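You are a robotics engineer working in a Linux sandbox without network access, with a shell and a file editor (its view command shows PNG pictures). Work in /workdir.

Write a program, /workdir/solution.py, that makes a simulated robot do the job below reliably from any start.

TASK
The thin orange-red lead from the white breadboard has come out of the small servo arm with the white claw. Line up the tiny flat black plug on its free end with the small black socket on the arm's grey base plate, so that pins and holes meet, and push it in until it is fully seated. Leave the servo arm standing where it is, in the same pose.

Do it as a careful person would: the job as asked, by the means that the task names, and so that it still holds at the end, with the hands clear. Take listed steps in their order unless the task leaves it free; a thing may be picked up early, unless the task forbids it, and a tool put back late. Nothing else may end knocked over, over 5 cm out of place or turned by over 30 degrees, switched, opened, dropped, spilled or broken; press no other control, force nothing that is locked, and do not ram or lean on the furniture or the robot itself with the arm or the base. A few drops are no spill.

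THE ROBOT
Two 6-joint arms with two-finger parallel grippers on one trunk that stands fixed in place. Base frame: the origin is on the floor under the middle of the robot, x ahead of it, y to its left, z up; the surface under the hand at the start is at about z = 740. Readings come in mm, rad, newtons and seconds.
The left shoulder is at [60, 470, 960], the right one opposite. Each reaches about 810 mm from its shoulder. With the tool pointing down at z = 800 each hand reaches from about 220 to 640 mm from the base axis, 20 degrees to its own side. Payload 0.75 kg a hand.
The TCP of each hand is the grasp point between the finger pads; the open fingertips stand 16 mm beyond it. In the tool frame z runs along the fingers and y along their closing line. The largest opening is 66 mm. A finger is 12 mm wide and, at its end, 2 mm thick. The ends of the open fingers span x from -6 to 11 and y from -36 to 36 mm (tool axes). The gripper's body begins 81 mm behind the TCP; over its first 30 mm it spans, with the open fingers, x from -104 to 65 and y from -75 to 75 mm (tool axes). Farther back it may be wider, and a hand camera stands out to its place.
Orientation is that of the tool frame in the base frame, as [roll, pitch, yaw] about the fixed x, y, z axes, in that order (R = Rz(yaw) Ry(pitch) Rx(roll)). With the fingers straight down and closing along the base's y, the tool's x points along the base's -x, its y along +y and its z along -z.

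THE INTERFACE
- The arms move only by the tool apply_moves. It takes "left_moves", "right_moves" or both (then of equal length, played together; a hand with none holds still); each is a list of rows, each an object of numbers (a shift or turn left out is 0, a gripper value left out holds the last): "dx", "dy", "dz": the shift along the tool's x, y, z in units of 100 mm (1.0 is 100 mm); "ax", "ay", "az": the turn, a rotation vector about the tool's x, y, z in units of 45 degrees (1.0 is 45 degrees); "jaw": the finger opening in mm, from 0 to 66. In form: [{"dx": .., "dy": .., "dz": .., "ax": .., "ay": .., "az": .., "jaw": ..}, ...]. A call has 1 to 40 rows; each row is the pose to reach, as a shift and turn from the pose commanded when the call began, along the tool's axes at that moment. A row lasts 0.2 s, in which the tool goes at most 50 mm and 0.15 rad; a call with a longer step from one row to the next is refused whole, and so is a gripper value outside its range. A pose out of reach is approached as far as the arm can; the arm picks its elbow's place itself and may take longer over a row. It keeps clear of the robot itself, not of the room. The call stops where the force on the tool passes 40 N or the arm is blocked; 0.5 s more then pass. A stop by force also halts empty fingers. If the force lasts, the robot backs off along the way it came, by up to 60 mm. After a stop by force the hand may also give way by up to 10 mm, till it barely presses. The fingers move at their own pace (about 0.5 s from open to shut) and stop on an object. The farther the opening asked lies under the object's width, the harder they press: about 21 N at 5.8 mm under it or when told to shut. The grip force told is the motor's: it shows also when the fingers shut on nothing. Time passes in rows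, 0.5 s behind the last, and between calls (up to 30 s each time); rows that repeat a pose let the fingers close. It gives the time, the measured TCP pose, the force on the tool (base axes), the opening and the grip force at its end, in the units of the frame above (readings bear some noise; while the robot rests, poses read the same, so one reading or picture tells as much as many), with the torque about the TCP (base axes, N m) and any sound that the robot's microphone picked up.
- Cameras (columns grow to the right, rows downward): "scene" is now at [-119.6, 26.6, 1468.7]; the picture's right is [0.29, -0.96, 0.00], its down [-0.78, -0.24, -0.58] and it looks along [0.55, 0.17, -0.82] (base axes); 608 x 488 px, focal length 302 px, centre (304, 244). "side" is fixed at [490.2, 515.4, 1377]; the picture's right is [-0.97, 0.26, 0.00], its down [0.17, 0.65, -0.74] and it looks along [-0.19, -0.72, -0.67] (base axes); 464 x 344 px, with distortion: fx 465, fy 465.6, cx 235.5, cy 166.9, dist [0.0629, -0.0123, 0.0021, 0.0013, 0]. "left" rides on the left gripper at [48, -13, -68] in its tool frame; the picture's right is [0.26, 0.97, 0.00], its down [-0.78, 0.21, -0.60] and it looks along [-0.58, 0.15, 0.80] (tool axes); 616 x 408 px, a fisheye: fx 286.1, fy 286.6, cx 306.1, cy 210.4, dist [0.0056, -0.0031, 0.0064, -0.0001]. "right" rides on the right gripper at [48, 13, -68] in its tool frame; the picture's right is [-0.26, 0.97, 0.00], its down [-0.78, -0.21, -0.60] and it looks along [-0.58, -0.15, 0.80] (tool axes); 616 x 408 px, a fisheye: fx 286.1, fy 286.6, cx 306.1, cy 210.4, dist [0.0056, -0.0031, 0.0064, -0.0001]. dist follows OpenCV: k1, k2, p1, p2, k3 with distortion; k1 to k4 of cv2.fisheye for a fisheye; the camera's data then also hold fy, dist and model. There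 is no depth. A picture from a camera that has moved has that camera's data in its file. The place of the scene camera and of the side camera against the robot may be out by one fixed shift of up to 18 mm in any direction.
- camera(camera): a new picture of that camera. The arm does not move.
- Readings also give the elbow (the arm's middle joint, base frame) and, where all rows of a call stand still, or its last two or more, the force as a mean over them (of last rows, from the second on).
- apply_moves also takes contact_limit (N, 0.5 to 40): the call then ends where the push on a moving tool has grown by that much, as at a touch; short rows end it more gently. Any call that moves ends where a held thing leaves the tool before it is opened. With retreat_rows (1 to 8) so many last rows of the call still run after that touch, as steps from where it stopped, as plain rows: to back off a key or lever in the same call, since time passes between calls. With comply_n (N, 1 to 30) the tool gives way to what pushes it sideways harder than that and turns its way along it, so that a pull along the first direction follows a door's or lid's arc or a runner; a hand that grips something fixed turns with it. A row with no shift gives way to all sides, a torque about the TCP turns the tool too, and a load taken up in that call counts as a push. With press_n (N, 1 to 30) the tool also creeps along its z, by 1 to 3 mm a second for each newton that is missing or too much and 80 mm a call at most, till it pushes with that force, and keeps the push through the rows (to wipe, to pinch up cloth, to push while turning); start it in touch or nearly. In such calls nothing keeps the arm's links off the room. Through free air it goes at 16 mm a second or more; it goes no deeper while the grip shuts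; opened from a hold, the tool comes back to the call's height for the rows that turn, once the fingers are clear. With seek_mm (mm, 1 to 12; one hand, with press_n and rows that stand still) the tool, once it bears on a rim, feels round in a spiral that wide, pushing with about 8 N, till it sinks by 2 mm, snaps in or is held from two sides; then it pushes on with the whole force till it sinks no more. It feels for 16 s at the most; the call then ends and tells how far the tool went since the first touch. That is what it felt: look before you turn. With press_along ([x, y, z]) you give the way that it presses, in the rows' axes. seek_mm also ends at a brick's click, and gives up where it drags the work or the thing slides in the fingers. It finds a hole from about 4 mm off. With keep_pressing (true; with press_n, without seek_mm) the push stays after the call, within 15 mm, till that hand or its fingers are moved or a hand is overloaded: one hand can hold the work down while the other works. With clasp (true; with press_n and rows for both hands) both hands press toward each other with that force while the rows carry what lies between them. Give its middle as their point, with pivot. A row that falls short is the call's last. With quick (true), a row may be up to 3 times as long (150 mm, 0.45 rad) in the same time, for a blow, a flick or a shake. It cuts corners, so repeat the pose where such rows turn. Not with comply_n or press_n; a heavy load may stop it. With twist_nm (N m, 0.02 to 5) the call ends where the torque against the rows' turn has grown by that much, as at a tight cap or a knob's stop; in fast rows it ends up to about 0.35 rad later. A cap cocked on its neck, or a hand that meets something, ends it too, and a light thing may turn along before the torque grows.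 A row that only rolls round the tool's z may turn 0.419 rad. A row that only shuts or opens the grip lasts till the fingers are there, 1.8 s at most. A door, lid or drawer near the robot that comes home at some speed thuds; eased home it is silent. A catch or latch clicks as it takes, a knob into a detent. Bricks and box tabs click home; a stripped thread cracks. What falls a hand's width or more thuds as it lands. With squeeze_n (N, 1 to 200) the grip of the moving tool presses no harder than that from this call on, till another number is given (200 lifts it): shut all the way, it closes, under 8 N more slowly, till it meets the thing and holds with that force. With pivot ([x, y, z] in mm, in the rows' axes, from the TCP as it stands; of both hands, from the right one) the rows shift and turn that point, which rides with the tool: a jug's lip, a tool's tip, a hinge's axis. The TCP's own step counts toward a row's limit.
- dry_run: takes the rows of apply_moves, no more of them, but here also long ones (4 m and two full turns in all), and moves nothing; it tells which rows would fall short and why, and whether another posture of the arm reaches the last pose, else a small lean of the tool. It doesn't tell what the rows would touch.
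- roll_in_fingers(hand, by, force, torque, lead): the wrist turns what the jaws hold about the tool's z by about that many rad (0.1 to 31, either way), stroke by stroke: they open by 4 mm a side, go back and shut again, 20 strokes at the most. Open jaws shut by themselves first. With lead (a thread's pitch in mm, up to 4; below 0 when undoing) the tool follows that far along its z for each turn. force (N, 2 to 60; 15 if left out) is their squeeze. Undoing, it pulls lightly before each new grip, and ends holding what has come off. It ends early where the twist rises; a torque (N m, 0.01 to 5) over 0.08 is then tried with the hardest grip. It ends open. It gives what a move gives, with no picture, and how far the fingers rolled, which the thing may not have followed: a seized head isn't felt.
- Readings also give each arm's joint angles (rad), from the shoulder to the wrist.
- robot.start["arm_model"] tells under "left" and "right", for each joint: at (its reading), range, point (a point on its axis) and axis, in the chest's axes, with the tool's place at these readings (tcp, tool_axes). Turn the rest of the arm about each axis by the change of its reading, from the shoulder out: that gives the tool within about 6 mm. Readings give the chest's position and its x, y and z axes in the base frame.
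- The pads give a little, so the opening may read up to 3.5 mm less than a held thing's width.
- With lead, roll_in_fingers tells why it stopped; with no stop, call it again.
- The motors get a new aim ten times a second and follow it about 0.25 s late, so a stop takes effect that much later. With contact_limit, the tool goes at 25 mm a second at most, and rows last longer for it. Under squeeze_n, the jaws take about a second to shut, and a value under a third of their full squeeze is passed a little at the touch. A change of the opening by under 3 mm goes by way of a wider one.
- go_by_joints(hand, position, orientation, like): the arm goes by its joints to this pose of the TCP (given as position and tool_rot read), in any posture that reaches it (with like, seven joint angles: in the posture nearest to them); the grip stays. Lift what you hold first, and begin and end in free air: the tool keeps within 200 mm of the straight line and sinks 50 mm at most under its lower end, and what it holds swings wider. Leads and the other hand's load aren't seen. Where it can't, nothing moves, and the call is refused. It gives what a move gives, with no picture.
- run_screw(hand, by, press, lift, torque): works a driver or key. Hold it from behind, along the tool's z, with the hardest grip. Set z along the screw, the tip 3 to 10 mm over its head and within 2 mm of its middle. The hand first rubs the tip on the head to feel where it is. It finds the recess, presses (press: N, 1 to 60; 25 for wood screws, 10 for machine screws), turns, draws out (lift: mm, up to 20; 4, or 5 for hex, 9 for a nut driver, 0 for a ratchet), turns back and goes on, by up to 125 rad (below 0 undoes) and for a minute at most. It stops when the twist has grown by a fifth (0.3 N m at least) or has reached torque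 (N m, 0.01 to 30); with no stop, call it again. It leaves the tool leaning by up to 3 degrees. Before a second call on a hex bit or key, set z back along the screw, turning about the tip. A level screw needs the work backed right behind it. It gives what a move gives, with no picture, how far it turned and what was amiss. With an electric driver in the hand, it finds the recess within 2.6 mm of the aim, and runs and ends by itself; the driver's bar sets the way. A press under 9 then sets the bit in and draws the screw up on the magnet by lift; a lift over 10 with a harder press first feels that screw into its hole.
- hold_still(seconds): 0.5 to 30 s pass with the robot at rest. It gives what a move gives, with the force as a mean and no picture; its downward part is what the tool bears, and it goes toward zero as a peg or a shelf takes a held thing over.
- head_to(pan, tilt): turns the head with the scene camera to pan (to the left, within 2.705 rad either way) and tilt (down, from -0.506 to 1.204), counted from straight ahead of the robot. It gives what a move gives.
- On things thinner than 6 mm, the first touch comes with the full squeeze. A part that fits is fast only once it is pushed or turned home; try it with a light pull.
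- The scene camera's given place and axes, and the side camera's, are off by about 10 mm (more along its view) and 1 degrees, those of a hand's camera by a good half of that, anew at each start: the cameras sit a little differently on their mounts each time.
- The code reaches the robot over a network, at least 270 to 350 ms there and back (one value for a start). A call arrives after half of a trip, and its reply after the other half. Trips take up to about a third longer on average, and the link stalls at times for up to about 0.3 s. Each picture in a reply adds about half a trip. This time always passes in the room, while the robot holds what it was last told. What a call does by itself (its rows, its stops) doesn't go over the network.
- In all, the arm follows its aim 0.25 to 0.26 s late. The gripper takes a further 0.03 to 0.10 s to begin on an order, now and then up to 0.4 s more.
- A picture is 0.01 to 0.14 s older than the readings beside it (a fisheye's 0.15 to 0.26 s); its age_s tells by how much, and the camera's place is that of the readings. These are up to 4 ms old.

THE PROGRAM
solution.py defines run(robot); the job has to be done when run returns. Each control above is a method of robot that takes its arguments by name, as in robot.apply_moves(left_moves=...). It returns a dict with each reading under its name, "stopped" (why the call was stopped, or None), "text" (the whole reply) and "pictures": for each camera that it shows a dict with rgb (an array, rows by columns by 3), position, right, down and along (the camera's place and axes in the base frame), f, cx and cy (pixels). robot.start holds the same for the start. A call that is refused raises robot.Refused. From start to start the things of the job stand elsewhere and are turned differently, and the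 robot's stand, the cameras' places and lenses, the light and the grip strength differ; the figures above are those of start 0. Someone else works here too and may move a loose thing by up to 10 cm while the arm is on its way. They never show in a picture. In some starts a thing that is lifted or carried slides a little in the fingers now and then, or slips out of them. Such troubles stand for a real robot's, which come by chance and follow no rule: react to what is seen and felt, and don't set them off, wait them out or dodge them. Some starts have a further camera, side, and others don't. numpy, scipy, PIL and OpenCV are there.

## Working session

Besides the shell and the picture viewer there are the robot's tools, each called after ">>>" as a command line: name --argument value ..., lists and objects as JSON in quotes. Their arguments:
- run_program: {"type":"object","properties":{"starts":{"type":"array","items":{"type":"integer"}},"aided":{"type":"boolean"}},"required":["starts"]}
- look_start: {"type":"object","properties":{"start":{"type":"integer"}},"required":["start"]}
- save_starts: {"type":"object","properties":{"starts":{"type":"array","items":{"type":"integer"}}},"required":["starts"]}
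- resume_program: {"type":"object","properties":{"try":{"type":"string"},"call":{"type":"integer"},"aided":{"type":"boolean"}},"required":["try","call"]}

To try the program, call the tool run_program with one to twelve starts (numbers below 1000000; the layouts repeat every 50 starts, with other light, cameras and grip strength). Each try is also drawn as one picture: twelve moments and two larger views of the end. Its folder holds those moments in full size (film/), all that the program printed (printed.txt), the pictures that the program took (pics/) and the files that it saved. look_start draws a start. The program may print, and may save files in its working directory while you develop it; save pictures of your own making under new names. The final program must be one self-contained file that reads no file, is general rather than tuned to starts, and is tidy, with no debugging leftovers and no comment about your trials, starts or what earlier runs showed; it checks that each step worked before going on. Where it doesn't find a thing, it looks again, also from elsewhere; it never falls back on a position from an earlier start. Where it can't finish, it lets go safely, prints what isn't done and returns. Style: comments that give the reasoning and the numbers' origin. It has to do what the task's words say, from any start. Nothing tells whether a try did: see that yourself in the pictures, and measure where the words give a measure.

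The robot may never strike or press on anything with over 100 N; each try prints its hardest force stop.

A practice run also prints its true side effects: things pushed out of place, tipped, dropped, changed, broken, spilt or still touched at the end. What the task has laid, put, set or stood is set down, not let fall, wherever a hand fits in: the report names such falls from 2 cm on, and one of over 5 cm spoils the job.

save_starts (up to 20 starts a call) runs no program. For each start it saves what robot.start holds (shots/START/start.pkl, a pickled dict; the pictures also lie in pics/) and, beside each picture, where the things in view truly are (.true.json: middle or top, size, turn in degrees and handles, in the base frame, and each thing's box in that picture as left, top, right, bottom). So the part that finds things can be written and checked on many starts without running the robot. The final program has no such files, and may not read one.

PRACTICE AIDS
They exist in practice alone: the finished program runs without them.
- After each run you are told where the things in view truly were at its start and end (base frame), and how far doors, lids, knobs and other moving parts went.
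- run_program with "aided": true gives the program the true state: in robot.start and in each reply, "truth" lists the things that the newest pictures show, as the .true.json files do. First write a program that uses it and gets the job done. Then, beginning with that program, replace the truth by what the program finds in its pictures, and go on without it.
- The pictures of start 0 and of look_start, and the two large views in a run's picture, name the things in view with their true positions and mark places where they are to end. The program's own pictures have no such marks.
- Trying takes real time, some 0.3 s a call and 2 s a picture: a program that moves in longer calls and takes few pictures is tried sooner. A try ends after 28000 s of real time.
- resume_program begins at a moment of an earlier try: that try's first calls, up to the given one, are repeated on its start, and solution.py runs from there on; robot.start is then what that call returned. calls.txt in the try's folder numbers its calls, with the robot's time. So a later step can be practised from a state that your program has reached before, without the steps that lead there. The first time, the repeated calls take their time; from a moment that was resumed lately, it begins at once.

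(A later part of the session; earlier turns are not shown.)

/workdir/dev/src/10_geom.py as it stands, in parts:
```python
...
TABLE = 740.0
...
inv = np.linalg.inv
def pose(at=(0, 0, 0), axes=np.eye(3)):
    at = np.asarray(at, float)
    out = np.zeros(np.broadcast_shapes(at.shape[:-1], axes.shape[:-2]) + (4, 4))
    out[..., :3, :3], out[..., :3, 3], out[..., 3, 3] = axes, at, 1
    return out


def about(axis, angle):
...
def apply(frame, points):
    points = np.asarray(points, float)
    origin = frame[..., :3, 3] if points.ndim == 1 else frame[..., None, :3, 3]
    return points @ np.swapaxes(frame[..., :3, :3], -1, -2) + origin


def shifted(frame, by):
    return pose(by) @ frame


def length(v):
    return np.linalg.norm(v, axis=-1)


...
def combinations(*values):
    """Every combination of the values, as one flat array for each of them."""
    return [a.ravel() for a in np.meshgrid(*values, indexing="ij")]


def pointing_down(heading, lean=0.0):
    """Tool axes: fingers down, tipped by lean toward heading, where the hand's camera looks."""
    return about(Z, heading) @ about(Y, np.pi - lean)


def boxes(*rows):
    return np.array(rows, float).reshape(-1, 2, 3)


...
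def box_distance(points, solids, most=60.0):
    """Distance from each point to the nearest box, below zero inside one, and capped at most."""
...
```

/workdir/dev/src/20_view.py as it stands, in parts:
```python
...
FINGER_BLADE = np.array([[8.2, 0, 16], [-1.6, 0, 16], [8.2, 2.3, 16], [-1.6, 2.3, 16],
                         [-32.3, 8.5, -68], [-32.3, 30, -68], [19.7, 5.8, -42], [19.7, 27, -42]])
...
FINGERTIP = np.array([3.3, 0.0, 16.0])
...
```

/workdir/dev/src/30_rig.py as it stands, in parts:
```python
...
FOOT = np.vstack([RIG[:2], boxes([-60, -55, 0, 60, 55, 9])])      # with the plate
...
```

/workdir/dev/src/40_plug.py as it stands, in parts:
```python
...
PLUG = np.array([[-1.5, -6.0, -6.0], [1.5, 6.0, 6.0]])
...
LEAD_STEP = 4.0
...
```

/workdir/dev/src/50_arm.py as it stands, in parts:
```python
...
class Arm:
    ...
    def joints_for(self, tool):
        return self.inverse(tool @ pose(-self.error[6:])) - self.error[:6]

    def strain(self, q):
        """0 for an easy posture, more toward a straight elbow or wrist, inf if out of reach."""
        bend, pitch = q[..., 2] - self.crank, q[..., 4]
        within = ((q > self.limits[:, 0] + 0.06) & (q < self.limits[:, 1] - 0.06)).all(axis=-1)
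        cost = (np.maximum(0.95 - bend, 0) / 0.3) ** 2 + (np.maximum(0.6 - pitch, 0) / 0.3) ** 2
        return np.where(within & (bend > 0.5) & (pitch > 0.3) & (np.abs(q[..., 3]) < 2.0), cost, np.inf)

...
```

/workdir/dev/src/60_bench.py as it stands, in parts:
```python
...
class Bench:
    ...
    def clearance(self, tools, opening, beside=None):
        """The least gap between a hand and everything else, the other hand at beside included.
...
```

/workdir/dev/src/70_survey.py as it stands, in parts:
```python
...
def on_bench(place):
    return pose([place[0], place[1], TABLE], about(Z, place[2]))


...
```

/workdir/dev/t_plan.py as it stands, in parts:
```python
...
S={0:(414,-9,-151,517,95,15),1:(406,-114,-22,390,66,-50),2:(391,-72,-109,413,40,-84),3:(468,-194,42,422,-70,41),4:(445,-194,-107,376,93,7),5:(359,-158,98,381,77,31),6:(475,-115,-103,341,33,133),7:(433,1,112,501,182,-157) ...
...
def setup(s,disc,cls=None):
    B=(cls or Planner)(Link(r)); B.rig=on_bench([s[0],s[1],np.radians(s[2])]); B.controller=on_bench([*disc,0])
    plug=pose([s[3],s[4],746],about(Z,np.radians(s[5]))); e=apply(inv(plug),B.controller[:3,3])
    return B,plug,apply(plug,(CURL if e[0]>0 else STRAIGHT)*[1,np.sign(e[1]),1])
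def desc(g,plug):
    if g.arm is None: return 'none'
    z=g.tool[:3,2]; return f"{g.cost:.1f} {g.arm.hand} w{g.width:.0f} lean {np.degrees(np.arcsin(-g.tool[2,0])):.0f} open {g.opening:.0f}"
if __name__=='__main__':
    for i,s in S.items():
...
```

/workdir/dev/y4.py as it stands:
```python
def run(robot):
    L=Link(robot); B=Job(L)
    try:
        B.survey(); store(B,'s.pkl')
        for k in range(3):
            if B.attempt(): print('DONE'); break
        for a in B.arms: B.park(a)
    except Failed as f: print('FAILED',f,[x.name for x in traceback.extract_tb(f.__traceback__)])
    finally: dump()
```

View /tmp/a.png

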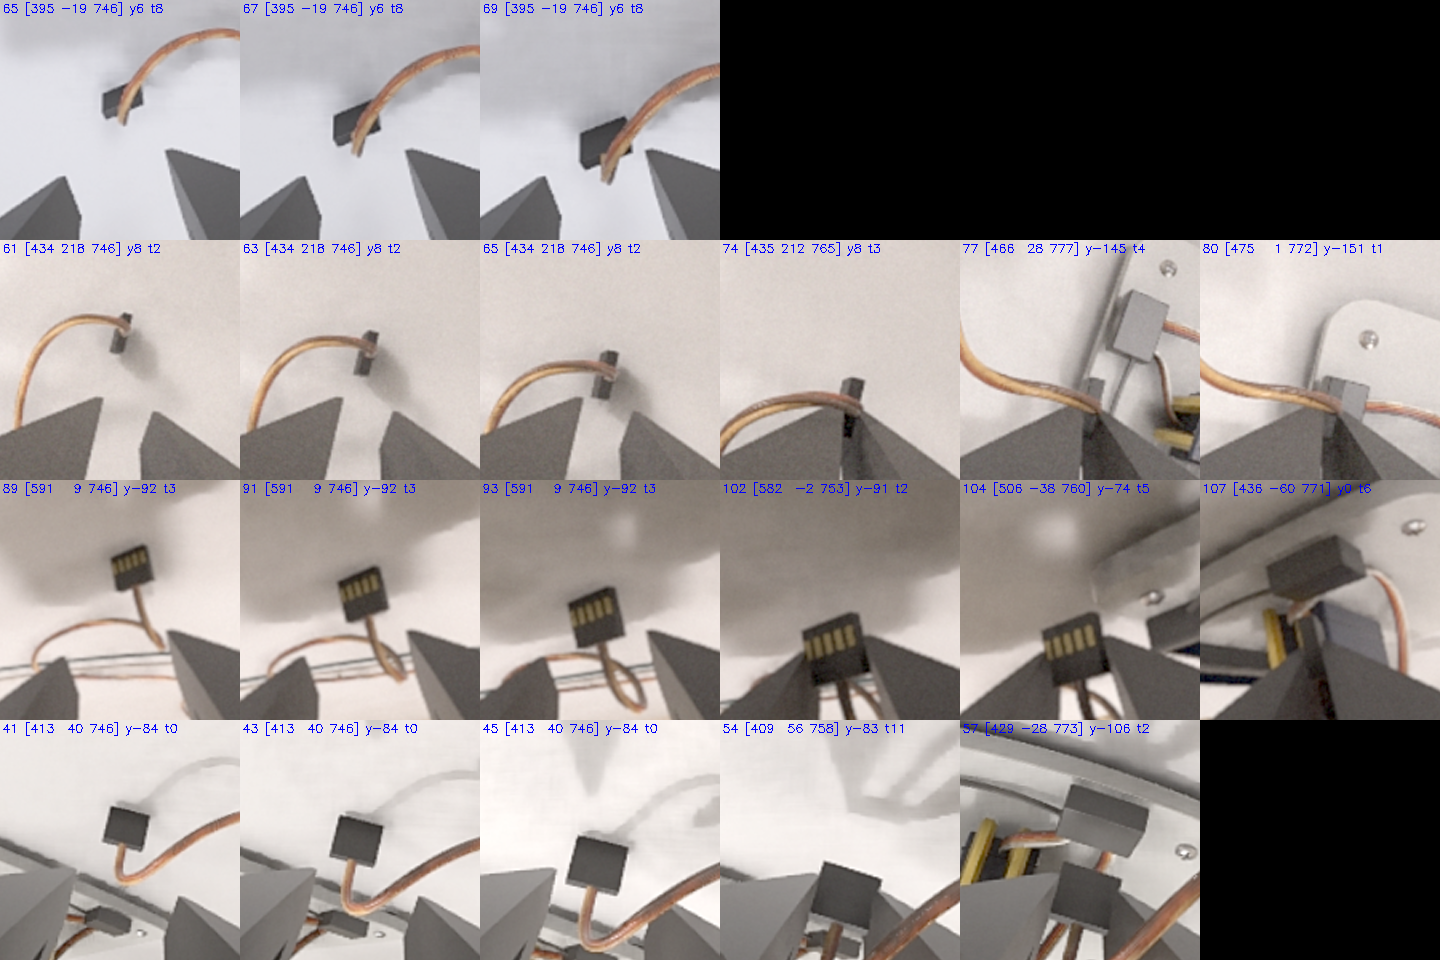

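```bash
cd /workdir/dev; cat > src/80_grips.py <<'E'


# ---------------------------------------------------------------- choosing a grip
# Each cost is the square of a risk over the amount at which it begins to matter, so a
# grip that costs under 1 is easy and one that costs over 3 is doubtful.

# The seated plug in the servo arm's axes. It also goes in back to front, but its pins meet,
# and the display lights, only with its gold side toward the servo and its lead arching away.
SEAT = pose([-52.0, 21.0, 22.0])
FLAT, EDGEWISE = 3.0, 12.0      # the plug's width between the fingers
STAND_OFF = pose([0, 0, -55])   # at a lean of 45 degrees this lifts the tips over the lead
TAUT = 460.0                    # from the disc's middle to the plug, with the lead straight

Grip = collections.namedtuple("Grip", "cost arm tool opening held width", defaults=[None] * 5)
Drag = collections.namedtuple("Drag", "cost arm start end", defaults=[None] * 3)


def bearing(vectors):
    return np.arctan2(vectors[..., 1], vectors[..., 0])


def wrapped(angle):
    return (angle + np.pi) % (2 * np.pi) - np.pi


def tilted(held, angle):
    """The held plug, turned about the fingers' closing line through the middle of its foot."""
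    foot = apply(held, [0, 0, -6])
    return pose(foot, about(Y, angle)) @ pose(-foot) @ held


def lifts_above(tools, floor):
    """How far each tool pose has to rise for the corners of the fingertips to clear the floor."""
    return np.maximum(floor - apply(tools, FINGER_BLADE[:4])[..., 2].min(axis=1), 0)


def shove_cost(tools, openings, width, lead):
    """The cost of the fingers shoving the lead aside on their way in, which tips the plug."""
    x, y, z = np.moveaxis(apply(inv(tools), lead[2:]), -1, 0)
    back, half = FINGERTIP[2] - z, np.reshape(openings, (-1, 1)) / 2
    # The wedge that FINGER_BLADE sweeps as it comes in and shuts.
    depth = np.min([back, x + 1.6 + 0.365 * back, 8.2 + 0.2 * back - x,
                    np.abs(y) - np.minimum(half, width / 2 + 0.1 * back),
                    half + 2.3 + 0.42 * back - np.abs(y)], axis=0)
    lever = 6 + LEAD_STEP * np.arange(2, len(lead))
    return ((np.maximum(depth + 2, 0) / lever).max(axis=1) / 0.15) ** 2


class Planner(Survey):
    """Picks grips that suit both the place where the plug lies and the socket."""

    at_rest = None  # the plug and its lead as first seen

    def effort(self, arm, tools, opening, least):
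        """The cost of each tool pose; inf where it is out of reach or leaves less room than least."""
        cost = arm.strain(arm.joints_for(tools))
        able = np.isfinite(cost)
        gap = self.clearance(tools[able], opening)
        cost[able] += np.where(gap < least, np.inf, (np.maximum(least + 8 - gap, 0) / 6) ** 2)
        return cost

    def seat_cost(self, arm, held, width):
        """The cost of each hold at the socket, with room to rock the plug by 10 degrees."""
        costs = [self.effort(arm, self.rig @ SEAT @ inv(tilted(held, angle)), width + 4, 2.0)
                 for angle in np.radians([0, -10, 10])]
        return 0.6 * costs[0] + 0.2 * np.minimum(costs[1:], 4).sum(axis=0)

    def winding_cost(self, arm, plug, lead, tools, held):
        """The cost of twisting the lead between pick and socket, and of winding it round a finger.

        A wound lead is 25 mm shorter, and if it is taut the opening finger pulls the plug out.
        """
        seat, anchor = self.rig @ SEAT, self.controller[:3, 3]
        seated = seat @ inv(held)
        # The wrist cannot roll past its limits, so the joints decide which way round the hand turns.
        rolls = [arm.side * (q[:, 0] - q[:, 5] - q[:, 3] * np.cos(q[:, 4])) for q in map(arm.joints_for, (tools, seated))]
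        turn = rolls[1] - rolls[0]
        turn += wrapped(bearing(seat[:3, 0]) - bearing(plug[:3, 0]) - turn)
        course = np.vstack([-plug[:3, 0], lead[4:] - plug[:3, 3], anchor - plug[:3, 3], anchor - seat[:3, 3]])
        curl = wrapped(np.diff(bearing(course))).sum() - turn
        # The lead passes over fingers that lean well, and catches only where it curls round to them.
        wrists = -inv(held)[:, :3, 2]
        ahead = (np.sign(curl) * bearing(-wrists) - 0.8) % (2 * np.pi)
        leaning = np.clip((length(wrists[:, :2]) - 0.2 - 0.4 * np.maximum(-wrists[:, 0], 0)) / 0.2, 0, 1)
        wound = np.clip(np.abs(curl) - ahead, 0, 1) * leaning + np.clip(np.abs(curl) - 1, 0, 1) * (1 - leaning)
        taut = np.clip((length(anchor - seat[:3, 3]) - TAUT + 50) / 50, 0, 2)
        return (np.maximum(np.abs(curl) - 2.2, 0) / 1.6) ** 2 + wound * (0.3 + 2.5 * taut)

    def ways_to_hold(self, arm, width, lead):
        """Costs, tool poses, openings and holds that fit the socket; lead and tools in the plug's axes."""
        flat = width == FLAT
        # Friction holds the plug edgewise up to 30 degrees askew; beyond that it flips flat.
        heading, skew, lean, slide = combinations(
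            np.radians([90, 270] if flat else [0, 180]), np.radians([0] if flat else np.arange(-24, 25, 8)),
            np.radians(np.arange(-35, 56, 5)), (-2.5, 0, 2.5) if flat else [0])
        # The tips cover the plug's middle, and their lower corner stays 3 mm above its foot.
        tips = np.c_[slide if flat else 2 * np.sin(lean), 0 * lean, np.maximum(-1.5, 6 * np.abs(np.sin(lean)) - 3)]
        held = inv(pose(axes=about(Z, heading + skew)) @ pose(tips, pointing_down(0, lean)) @ pose(-FINGERTIP))
        cost = self.seat_cost(arm, held, width) + (slide / 6) ** 2 + (skew / 0.35) ** 2
        # Fingers that shut on the flat faces swing the plug into line, so they may come at it askew.
        swings = np.radians(np.stack(combinations([0], *[np.arange(-45, 46, 15) if flat else [0]] * 2), axis=1))
        k, s = combinations(np.flatnonzero(np.isfinite(cost)), np.flatnonzero(length(swings) < 0.8))
        tools = pose(axes=Rotation.from_rotvec(swings).as_matrix())[s] @ inv(held[k])
        openings = np.abs(tools[:, :3, 1]) @ (PLUG[1] - PLUG[0]) + 8
        cost = cost[k] + (length(swings[s]) / 0.55) ** 2 + shove_cost(tools, openings, width, lead)
        good = cost < 8
        return cost[good], tools[good], openings[good], held[k][good]

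    def plan_grip(self, plug, lead):
        best = Grip(np.inf)
        floor = apply(plug, list(itertools.product(*PLUG.T)))[:, 2].min()
        for arm, width in itertools.product(self.arms, (EDGEWISE, FLAT)):
            cost, tools, openings, held = self.ways_to_hold(arm, width, apply(inv(plug), lead))
            # Where the plug has fallen over, the bench keeps the tips from going as deep.
            lifts = lifts_above(plug @ tools, floor + 0.5)
            tools = shifted(plug @ tools, np.outer(lifts, [0, 0, 1]))
            cost += (lifts / 2.5) ** 2 + self.winding_cost(arm, plug, lead, tools, held)
            cost += self.effort(arm, np.array([tools, tools @ STAND_OFF]), 20, 7.0).max(axis=0)
            if len(cost) and cost.min() < best.cost:
                k = np.argmin(cost)
                best = Grip(cost[k], arm, tools[k], openings[k], shifted(held[k], -lifts[k] * tools[k, 2, :3]), width)
        return best

    def better_spots(self):
        """Places of the lead, in its shape at rest, with the cost of a grip there; the best first."""
        plug, lead = self.at_rest
        swing, pull = combinations(np.arange(-0.9, 0.91, 0.1), np.arange(-50, 126, 25))
        out = (plug - self.controller)[:3, 3]
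        spots = self.controller[:3, 3] + about(Z, swing) @ out * (1 + pull / length(out))[:, None]
        keep = ((length(out) + pull < TAUT - 65) | (pull <= 0)) & (box_distance(apply(inv(self.rig), spots), FOOT) > 35)
        # The plug turns along with part of the swing, and settles within 20 degrees of that.
        moves = pose(spots[keep, None], about(Z, 0.6 * swing[keep, None] + [-0.35, 0, 0.35])) @ pose(-plug[:3, 3])
        cost = np.full(moves.shape[:2], 15.0)
        for arm, width in itertools.product(self.arms, (EDGEWISE, FLAT)):
            costs, tools, _, held = self.ways_to_hold(arm, width, apply(inv(plug), lead))
            for at in np.ndindex(cost.shape if len(costs) else 0):
                there = moves[at] @ plug
                rough = costs + self.winding_cost(arm, there, apply(moves[at], lead), there @ tools, held)
                few = np.argsort(rough + arm.strain(arm.joints_for(there @ tools)))[:24:3]
                cost[at] = min(cost[at], (rough[few] + self.effort(arm, there @ tools[few], 20, 9.0)).min())
        # The lead swings round the breadboard more readily than it straightens or curls.
        cost = cost.mean(axis=1) + ((swing / 0.9) ** 2 + (pull / 110) ** 2)[keep]
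        return [(apply(moves[k, 1], lead), cost[k]) for k in np.argsort(cost)[:20]]

    def plan_drag(self, lead):
        """The best way to take hold of the lead and draw the plug to a better spot."""
        best = Drag(np.inf)
        count = min(len(lead), len(self.at_rest[1])) - 2
        k, heading, lean = combinations(np.arange(10, count, 2), np.radians([-25, 0, 25, 155, 180, 205]),
                                        np.radians(np.arange(-30, 46, 15)))
        tools = pose(lead[k], pointing_down(heading + bearing(lead[k + 2] - lead[k - 2]), lean)) @ pose([0, 0, 5] - FINGERTIP)
        tools = shifted(tools, np.outer(lifts_above(tools, TABLE - 0.5), [0, 0, 1]))
        # 50 mm from the plug the lead stands clear of the bench and still steers the plug.
        base = shove_cost(tools, 16.0, 0.0, lead[:8]) + ((k - 13) / 10) ** 2
        spots = self.better_spots()
        for arm in self.arms:
            start = base + self.effort(arm, np.array([tools, tools @ STAND_OFF]), 16, 9.0).max(axis=0)
            # A hand that cannot go all the way takes the lead part of it.
            n, part, turn = combinations(np.argsort(start)[:min(40, np.isfinite(start).sum())], (1, 0.8, 0.5), (0, -0.5, 0.5))
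            for wanted, there in spots:
                if len(n) and there < best.cost:
                    goals = lead[k[n]] + part[:, None] * (wanted[k[n]] - lead[k[n]]) * [1, 1, 0]
                    ends = pose(goals, about(Z, turn)) @ shifted(tools[n], -lead[k[n]])
                    end = self.effort(arm, np.array([ends, ends @ STAND_OFF]), 16, 9.0).max(axis=0)
                    cost = there + 4 * (1 - part) + (start[n] + end + turn ** 2) / 3
                    if cost.min() < best.cost:
                        best = Drag(cost.min(), arm, tools[n[np.argmin(cost)]], ends[np.argmin(cost)])
        return best
E
python - <<'E'
p='/workdir/dev/t_plan.py'; s=open(p).read()
s=s[:s.index("if __name__")]+'''def trial(i,s,disc):
    B,plug,lead=setup(s,disc); t=time.time(); g=B.plan_grip(plug,lead); o=f"{i} d{length((B.rig@SEAT-B.controller)[:3,3]):.0f} {desc(g,plug)}"; c=g.cost
    if g.cost>2.5:
        B.at_rest=(plug,lead); d=B.plan_drag(lead)
        if d.cost+1.2<g.cost:
            sh=apply(d.end,FINGERTIP)-apply(d.start,FINGERTIP); a=B.controller[:3,3]; sw=wrapped(bearing(plug[:3,3]+sh-a)-bearing(plug[:3,3]-a))
            M=pose(plug[:3,3]+sh,about(Z,.6*sw))@pose(-plug[:3,3]); g=B.plan_grip(M@plug,apply(M,lead)); c=g.cost
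            o+=f" | drag {d.cost:.1f} {d.arm.hand} {sh[:2].round()} -> {desc(g,plug)}"
    return c,o+f" {time.time()-t:.0f}s"
if __name__=='__main__':
    if len(sys.argv)==1:
        for i,s in S.items(): print(trial(i,s,DISCS[i])[1])
    else:
        rng=np.random.default_rng(1); K=list(S); C=[]
        while len(C)<int(sys.argv[1]):
            a,b,c=rng.choice(K,3); s=np.r_[np.array(S[a][:2])-DISCS[a]+DISCS[c],rng.uniform(-180,180),np.array(S[b][3:5])-DISCS[b]+DISCS[c],S[b][5]].round()
            if box_distance(apply(inv(on_bench([*s[:2],np.radians(s[2])])),[[*s[3:5],746]]),boxes([-60,-55,0,172,55,100]))[0]<45: continue
            cost,o=trial(len(C),s,DISCS[c]); C.append(cost)
            if cost>5.5: print(s.astype(int),o)
        print(np.histogram(C,[0,1,2,3,4,5.5,8,99,np.inf])[0])
'''
open(p,'w').write(s)
E
python t_plan.py; timeout 400 python t_plan.py 60
```

```text
0 d363 11.7 left w3 lean -12 open 17 | drag 8.0 left [-92. 118.] -> 7.5 left w3 lean -25 open 11 1s
1 d480 3.5 right w3 lean -25 open 17 | drag 0.9 left [108. -84.] -> 1.1 left w12 lean 40 open 20 3s
2 d367 0.3 left w12 lean 45 open 20 0s
3 d530 6.0 right w12 lean 10 open 20 | drag 2.5 right [-87.  86.] -> 2.4 right w3 lean -25 open 11 2s
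4 d447 3.4 right w3 lean -28 open 19 | drag 1.7 left [  26. -114.] -> 1.4 right w12 lean 10 open 20 2s
5 d583 none | drag 3.1 left [169. -91.] -> 3.3 right w12 lean 35 open 20 2s
6 d361 7.0 right w3 lean -14 open 19 | drag 4.7 left [-57.  96.] -> 4.9 left w12 lean 45 open 20 1s
7 d471 none | drag 10.6 left [ 22. -79.] -> none 2s
8 d402 1.5 left w12 lean -25 open 20 0s
9 d412 2.9 right w3 lean -21 open 17 1s
10 d420 0.8 left w12 lean 35 open 20 0s
11 d456 2.4 left w3 lean 36 open 17 0s
12 d533 none | drag 2.5 left [-130.   52.] -> 2.6 right w3 lean 28 open 19 2s
13 d340 3.7 right w3 lean -10 open 14 | drag 2.3 right [-17.  94.] -> 2.5 left w12 lean -15 open 20 1s
14 d441 0.1 left w12 lean 45 open 20 0s
15 d420 7.0 right w3 lean -20 open 19 | drag 3.7 left [ 56. -61.] -> 3.4 left w12 lean 45 open 20 1s
16 d487 8.7 left w3 lean 19 open 14 | drag 2.6 left [-79. -12.] -> 2.4 right w3 lean 33 open 19 3s
17 d381 4.3 right w3 lean -2 open 17 1s
19 d443 2.3 right w3 lean 38 open 19 0s
[ 448  -88 -128  347   36  -20] 0 d403 13.3 right w12 lean -5 open 20 1s
[ 445  -94  167  416  211 -100] 17 d514 none | drag 5.8 left [-63. -84.] -> 6.5 right w3 lean -17 open 19 2s
[436 -99 151 567  45  15] 19 d465 none | drag 8.2 left [ 15. -77.] -> 8.2 right w12 lean 30 open 20 2s
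[419 -55 139 457 165  85] 20 d511 none | drag 6.7 left [  76. -125.] -> none 2s
[ 445 -194  119  416  111 -100] 21 d549 9.3 right w3 lean -21 open 17 | drag 6.5 left [-92.  19.] -> 5.8 right w3 lean 25 open 22 2s
[ 441  -59  105  416  161 -100] 37 d479 none | drag 12.1 left [-126.   44.] -> none 2s
[16 16 11  7  4  2  2  2]
```

```bash
cd /workdir/dev; wc -l src/*.py dbg.py y4.py; cat src/80_grips.py
```

```text
  109 src/10_geom.py
  235 src/20_view.py
   72 src/30_rig.py
  134 src/40_plug.py
  188 src/50_arm.py
  112 src/60_bench.py
  209 src/70_survey.py
  168 src/80_grips.py
  189 src/90_job.py
   59 dbg.py
    9 y4.py
 1484 total


# ---------------------------------------------------------------- choosing a grip
# Each cost is the square of a risk over the amount at which it begins to matter, so a
# grip that costs under 1 is easy and one that costs over 3 is doubtful.

# The seated plug in the servo arm's axes. It also goes in back to front, but its pins meet,
# and the display lights, only with its gold side toward the servo and its lead arching away.
SEAT = pose([-52.0, 21.0, 22.0])
FLAT, EDGEWISE = 3.0, 12.0      # the plug's width between the fingers
STAND_OFF = pose([0, 0, -55])   # at a lean of 45 degrees this lifts the tips over the lead
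TAUT = 460.0                    # from the disc's middle to the plug, with the lead straight

Grip = collections.namedtuple("Grip", "cost arm tool opening held width", defaults=[None] * 5)
Drag = collections.namedtuple("Drag", "cost arm start end", defaults=[None] * 3)


def bearing(vectors):
    return np.arctan2(vectors[..., 1], vectors[..., 0])


def wrapped(angle):
    return (angle + np.pi) % (2 * np.pi) - np.pi


def tilted(held, angle):
    """The held plug, turned about the fingers' closing line through the middle of its foot."""
    foot = apply(held, [0, 0, -6])
    return pose(foot, about(Y, angle)) @ pose(-foot) @ held


def lifts_above(tools, floor):
    """How far each tool pose has to rise for the corners of the fingertips to clear the floor."""
    return np.maximum(floor - apply(tools, FINGER_BLADE[:4])[..., 2].min(axis=1), 0)


def shove_cost(tools, openings, width, lead):
    """The cost of the fingers shoving the lead aside on their way in, which tips the plug."""
    x, y, z = np.moveaxis(apply(inv(tools), lead[2:]), -1, 0)
    back, half = FINGERTIP[2] - z, np.reshape(openings, (-1, 1)) / 2
    # The wedge that FINGER_BLADE sweeps as it comes in and shuts.
    depth = np.min([back, x + 1.6 + 0.365 * back, 8.2 + 0.2 * back - x,
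                    np.abs(y) - np.minimum(half, width / 2 + 0.1 * back),
                    half + 2.3 + 0.42 * back - np.abs(y)], axis=0)
    lever = 6 + LEAD_STEP * np.arange(2, len(lead))
    return ((np.maximum(depth + 2, 0) / lever).max(axis=1) / 0.15) ** 2


class Planner(Survey):
    """Picks grips that suit both the place where the plug lies and the socket."""

    at_rest = None  # the plug and its lead as first seen

    def effort(self, arm, tools, opening, least):
        """The cost of each tool pose; inf where it is out of reach or leaves less room than least."""
        cost = arm.strain(arm.joints_for(tools))
        able = np.isfinite(cost)
        gap = self.clearance(tools[able], opening)
        cost[able] += np.where(gap < least, np.inf, (np.maximum(least + 8 - gap, 0) / 6) ** 2)
        return cost

    def seat_cost(self, arm, held, width):
        """The cost of each hold at the socket, with room to rock the plug by 10 degrees."""
        costs = [self.effort(arm, self.rig @ SEAT @ inv(tilted(held, angle)), width + 4, 2.0)
                 for angle in np.radians([0, -10, 10])]
        return 0.6 * costs[0] + 0.2 * np.minimum(costs[1:], 4).sum(axis=0)

    def winding_cost(self, arm, plug, lead, tools, held):
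        """The cost of twisting the lead between pick and socket, and of winding it round a finger.

        A wound lead is 25 mm shorter, and if it is taut the opening finger pulls the plug out.
        """
        seat, anchor = self.rig @ SEAT, self.controller[:3, 3]
        seated = seat @ inv(held)
        # The wrist cannot roll past its limits, so the joints decide which way round the hand turns.
        rolls = [arm.side * (q[:, 0] - q[:, 5] - q[:, 3] * np.cos(q[:, 4])) for q in map(arm.joints_for, (tools, seated))]
        turn = rolls[1] - rolls[0]
        turn += wrapped(bearing(seat[:3, 0]) - bearing(plug[:3, 0]) - turn)
        course = np.vstack([-plug[:3, 0], lead[4:] - plug[:3, 3], anchor - plug[:3, 3], anchor - seat[:3, 3]])
        curl = wrapped(np.diff(bearing(course))).sum() - turn
        # The lead passes over fingers that lean well, and catches only where it curls round to them.
        wrists = -inv(held)[:, :3, 2]
        ahead = (np.sign(curl) * bearing(-wrists) - 0.8) % (2 * np.pi)
        leaning = np.clip((length(wrists[:, :2]) - 0.2 - 0.4 * np.maximum(-wrists[:, 0], 0)) / 0.2, 0, 1)
        wound = np.clip(np.abs(curl) - ahead, 0, 1) * leaning + np.clip(np.abs(curl) - 1, 0, 1) * (1 - leaning)
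        taut = np.clip((length(anchor - seat[:3, 3]) - TAUT + 50) / 50, 0, 2)
        return (np.maximum(np.abs(curl) - 2.2, 0) / 1.6) ** 2 + wound * (0.3 + 2.5 * taut)

    def ways_to_hold(self, arm, width, lead):
        """Costs, tool poses, openings and holds that fit the socket; lead and tools in the plug's axes."""
        flat = width == FLAT
        # Friction holds the plug edgewise up to 30 degrees askew; beyond that it flips flat.
        heading, skew, lean, slide = combinations(
            np.radians([90, 270] if flat else [0, 180]), np.radians([0] if flat else np.arange(-24, 25, 8)),
            np.radians(np.arange(-35, 56, 5)), (-2.5, 0, 2.5) if flat else [0])
        # The tips cover the plug's middle, and their lower corner stays 3 mm above its foot.
        tips = np.c_[slide if flat else 2 * np.sin(lean), 0 * lean, np.maximum(-1.5, 6 * np.abs(np.sin(lean)) - 3)]
        held = inv(pose(axes=about(Z, heading + skew)) @ pose(tips, pointing_down(0, lean)) @ pose(-FINGERTIP))
        cost = self.seat_cost(arm, held, width) + (slide / 6) ** 2 + (skew / 0.35) ** 2
        # Fingers that shut on the flat faces swing the plug into line, so they may come at it askew.
        swings = np.radians(np.stack(combinations([0], *[np.arange(-45, 46, 15) if flat else [0]] * 2), axis=1))
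        k, s = combinations(np.flatnonzero(np.isfinite(cost)), np.flatnonzero(length(swings) < 0.8))
        tools = pose(axes=Rotation.from_rotvec(swings).as_matrix())[s] @ inv(held[k])
        openings = np.abs(tools[:, :3, 1]) @ (PLUG[1] - PLUG[0]) + 8
        cost = cost[k] + (length(swings[s]) / 0.55) ** 2 + shove_cost(tools, openings, width, lead)
        good = cost < 8
        return cost[good], tools[good], openings[good], held[k][good]

    def plan_grip(self, plug, lead):
        best = Grip(np.inf)
        floor = apply(plug, list(itertools.product(*PLUG.T)))[:, 2].min()
        for arm, width in itertools.product(self.arms, (EDGEWISE, FLAT)):
            cost, tools, openings, held = self.ways_to_hold(arm, width, apply(inv(plug), lead))
            # Where the plug has fallen over, the bench keeps the tips from going as deep.
            lifts = lifts_above(plug @ tools, floor + 0.5)
            tools = shifted(plug @ tools, np.outer(lifts, [0, 0, 1]))
            cost += (lifts / 2.5) ** 2 + self.winding_cost(arm, plug, lead, tools, held)
            cost += self.effort(arm, np.array([tools, tools @ STAND_OFF]), 20, 7.0).max(axis=0)
            if len(cost) and cost.min() < best.cost:
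                k = np.argmin(cost)
                best = Grip(cost[k], arm, tools[k], openings[k], shifted(held[k], -lifts[k] * tools[k, 2, :3]), width)
        return best

    def better_spots(self):
        """Places of the lead, in its shape at rest, with the cost of a grip there; the best first."""
        plug, lead = self.at_rest
        swing, pull = combinations(np.arange(-0.9, 0.91, 0.1), np.arange(-50, 126, 25))
        out = (plug - self.controller)[:3, 3]
        spots = self.controller[:3, 3] + about(Z, swing) @ out * (1 + pull / length(out))[:, None]
        keep = ((length(out) + pull < TAUT - 65) | (pull <= 0)) & (box_distance(apply(inv(self.rig), spots), FOOT) > 35)
        # The plug turns along with part of the swing, and settles within 20 degrees of that.
        moves = pose(spots[keep, None], about(Z, 0.6 * swing[keep, None] + [-0.35, 0, 0.35])) @ pose(-plug[:3, 3])
        cost = np.full(moves.shape[:2], 15.0)
        for arm, width in itertools.product(self.arms, (EDGEWISE, FLAT)):
            costs, tools, _, held = self.ways_to_hold(arm, width, apply(inv(plug), lead))
            for at in np.ndindex(cost.shape if len(costs) else 0):
                there = moves[at] @ plug
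                rough = costs + self.winding_cost(arm, there, apply(moves[at], lead), there @ tools, held)
                few = np.argsort(rough + arm.strain(arm.joints_for(there @ tools)))[:24:3]
                cost[at] = min(cost[at], (rough[few] + self.effort(arm, there @ tools[few], 20, 9.0)).min())
        # The lead swings round the breadboard more readily than it straightens or curls.
        cost = cost.mean(axis=1) + ((swing / 0.9) ** 2 + (pull / 110) ** 2)[keep]
        return [(apply(moves[k, 1], lead), cost[k]) for k in np.argsort(cost)[:20]]

    def plan_drag(self, lead):
        """The best way to take hold of the lead and draw the plug to a better spot."""
        best = Drag(np.inf)
        count = min(len(lead), len(self.at_rest[1])) - 2
        k, heading, lean = combinations(np.arange(10, count, 2), np.radians([-25, 0, 25, 155, 180, 205]),
                                        np.radians(np.arange(-30, 46, 15)))
        tools = pose(lead[k], pointing_down(heading + bearing(lead[k + 2] - lead[k - 2]), lean)) @ pose([0, 0, 5] - FINGERTIP)
        tools = shifted(tools, np.outer(lifts_above(tools, TABLE - 0.5), [0, 0, 1]))
        # 50 mm from the plug the lead stands clear of the bench and still steers the plug.
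        base = shove_cost(tools, 16.0, 0.0, lead[:8]) + ((k - 13) / 10) ** 2
        spots = self.better_spots()
        for arm in self.arms:
            start = base + self.effort(arm, np.array([tools, tools @ STAND_OFF]), 16, 9.0).max(axis=0)
            # A hand that cannot go all the way takes the lead part of it.
            n, part, turn = combinations(np.argsort(start)[:min(40, np.isfinite(start).sum())], (1, 0.8, 0.5), (0, -0.5, 0.5))
            for wanted, there in spots:
                if len(n) and there < best.cost:
                    goals = lead[k[n]] + part[:, None] * (wanted[k[n]] - lead[k[n]]) * [1, 1, 0]
                    ends = pose(goals, about(Z, turn)) @ shifted(tools[n], -lead[k[n]])
                    end = self.effort(arm, np.array([ends, ends @ STAND_OFF]), 16, 9.0).max(axis=0)
                    cost = there + 4 * (1 - part) + (start[n] + end + turn ** 2) / 3
                    if cost.min() < best.cost:
                        best = Drag(cost.min(), arm, tools[n[np.argmin(cost)]], ends[np.argmin(cost)])
        return best
```

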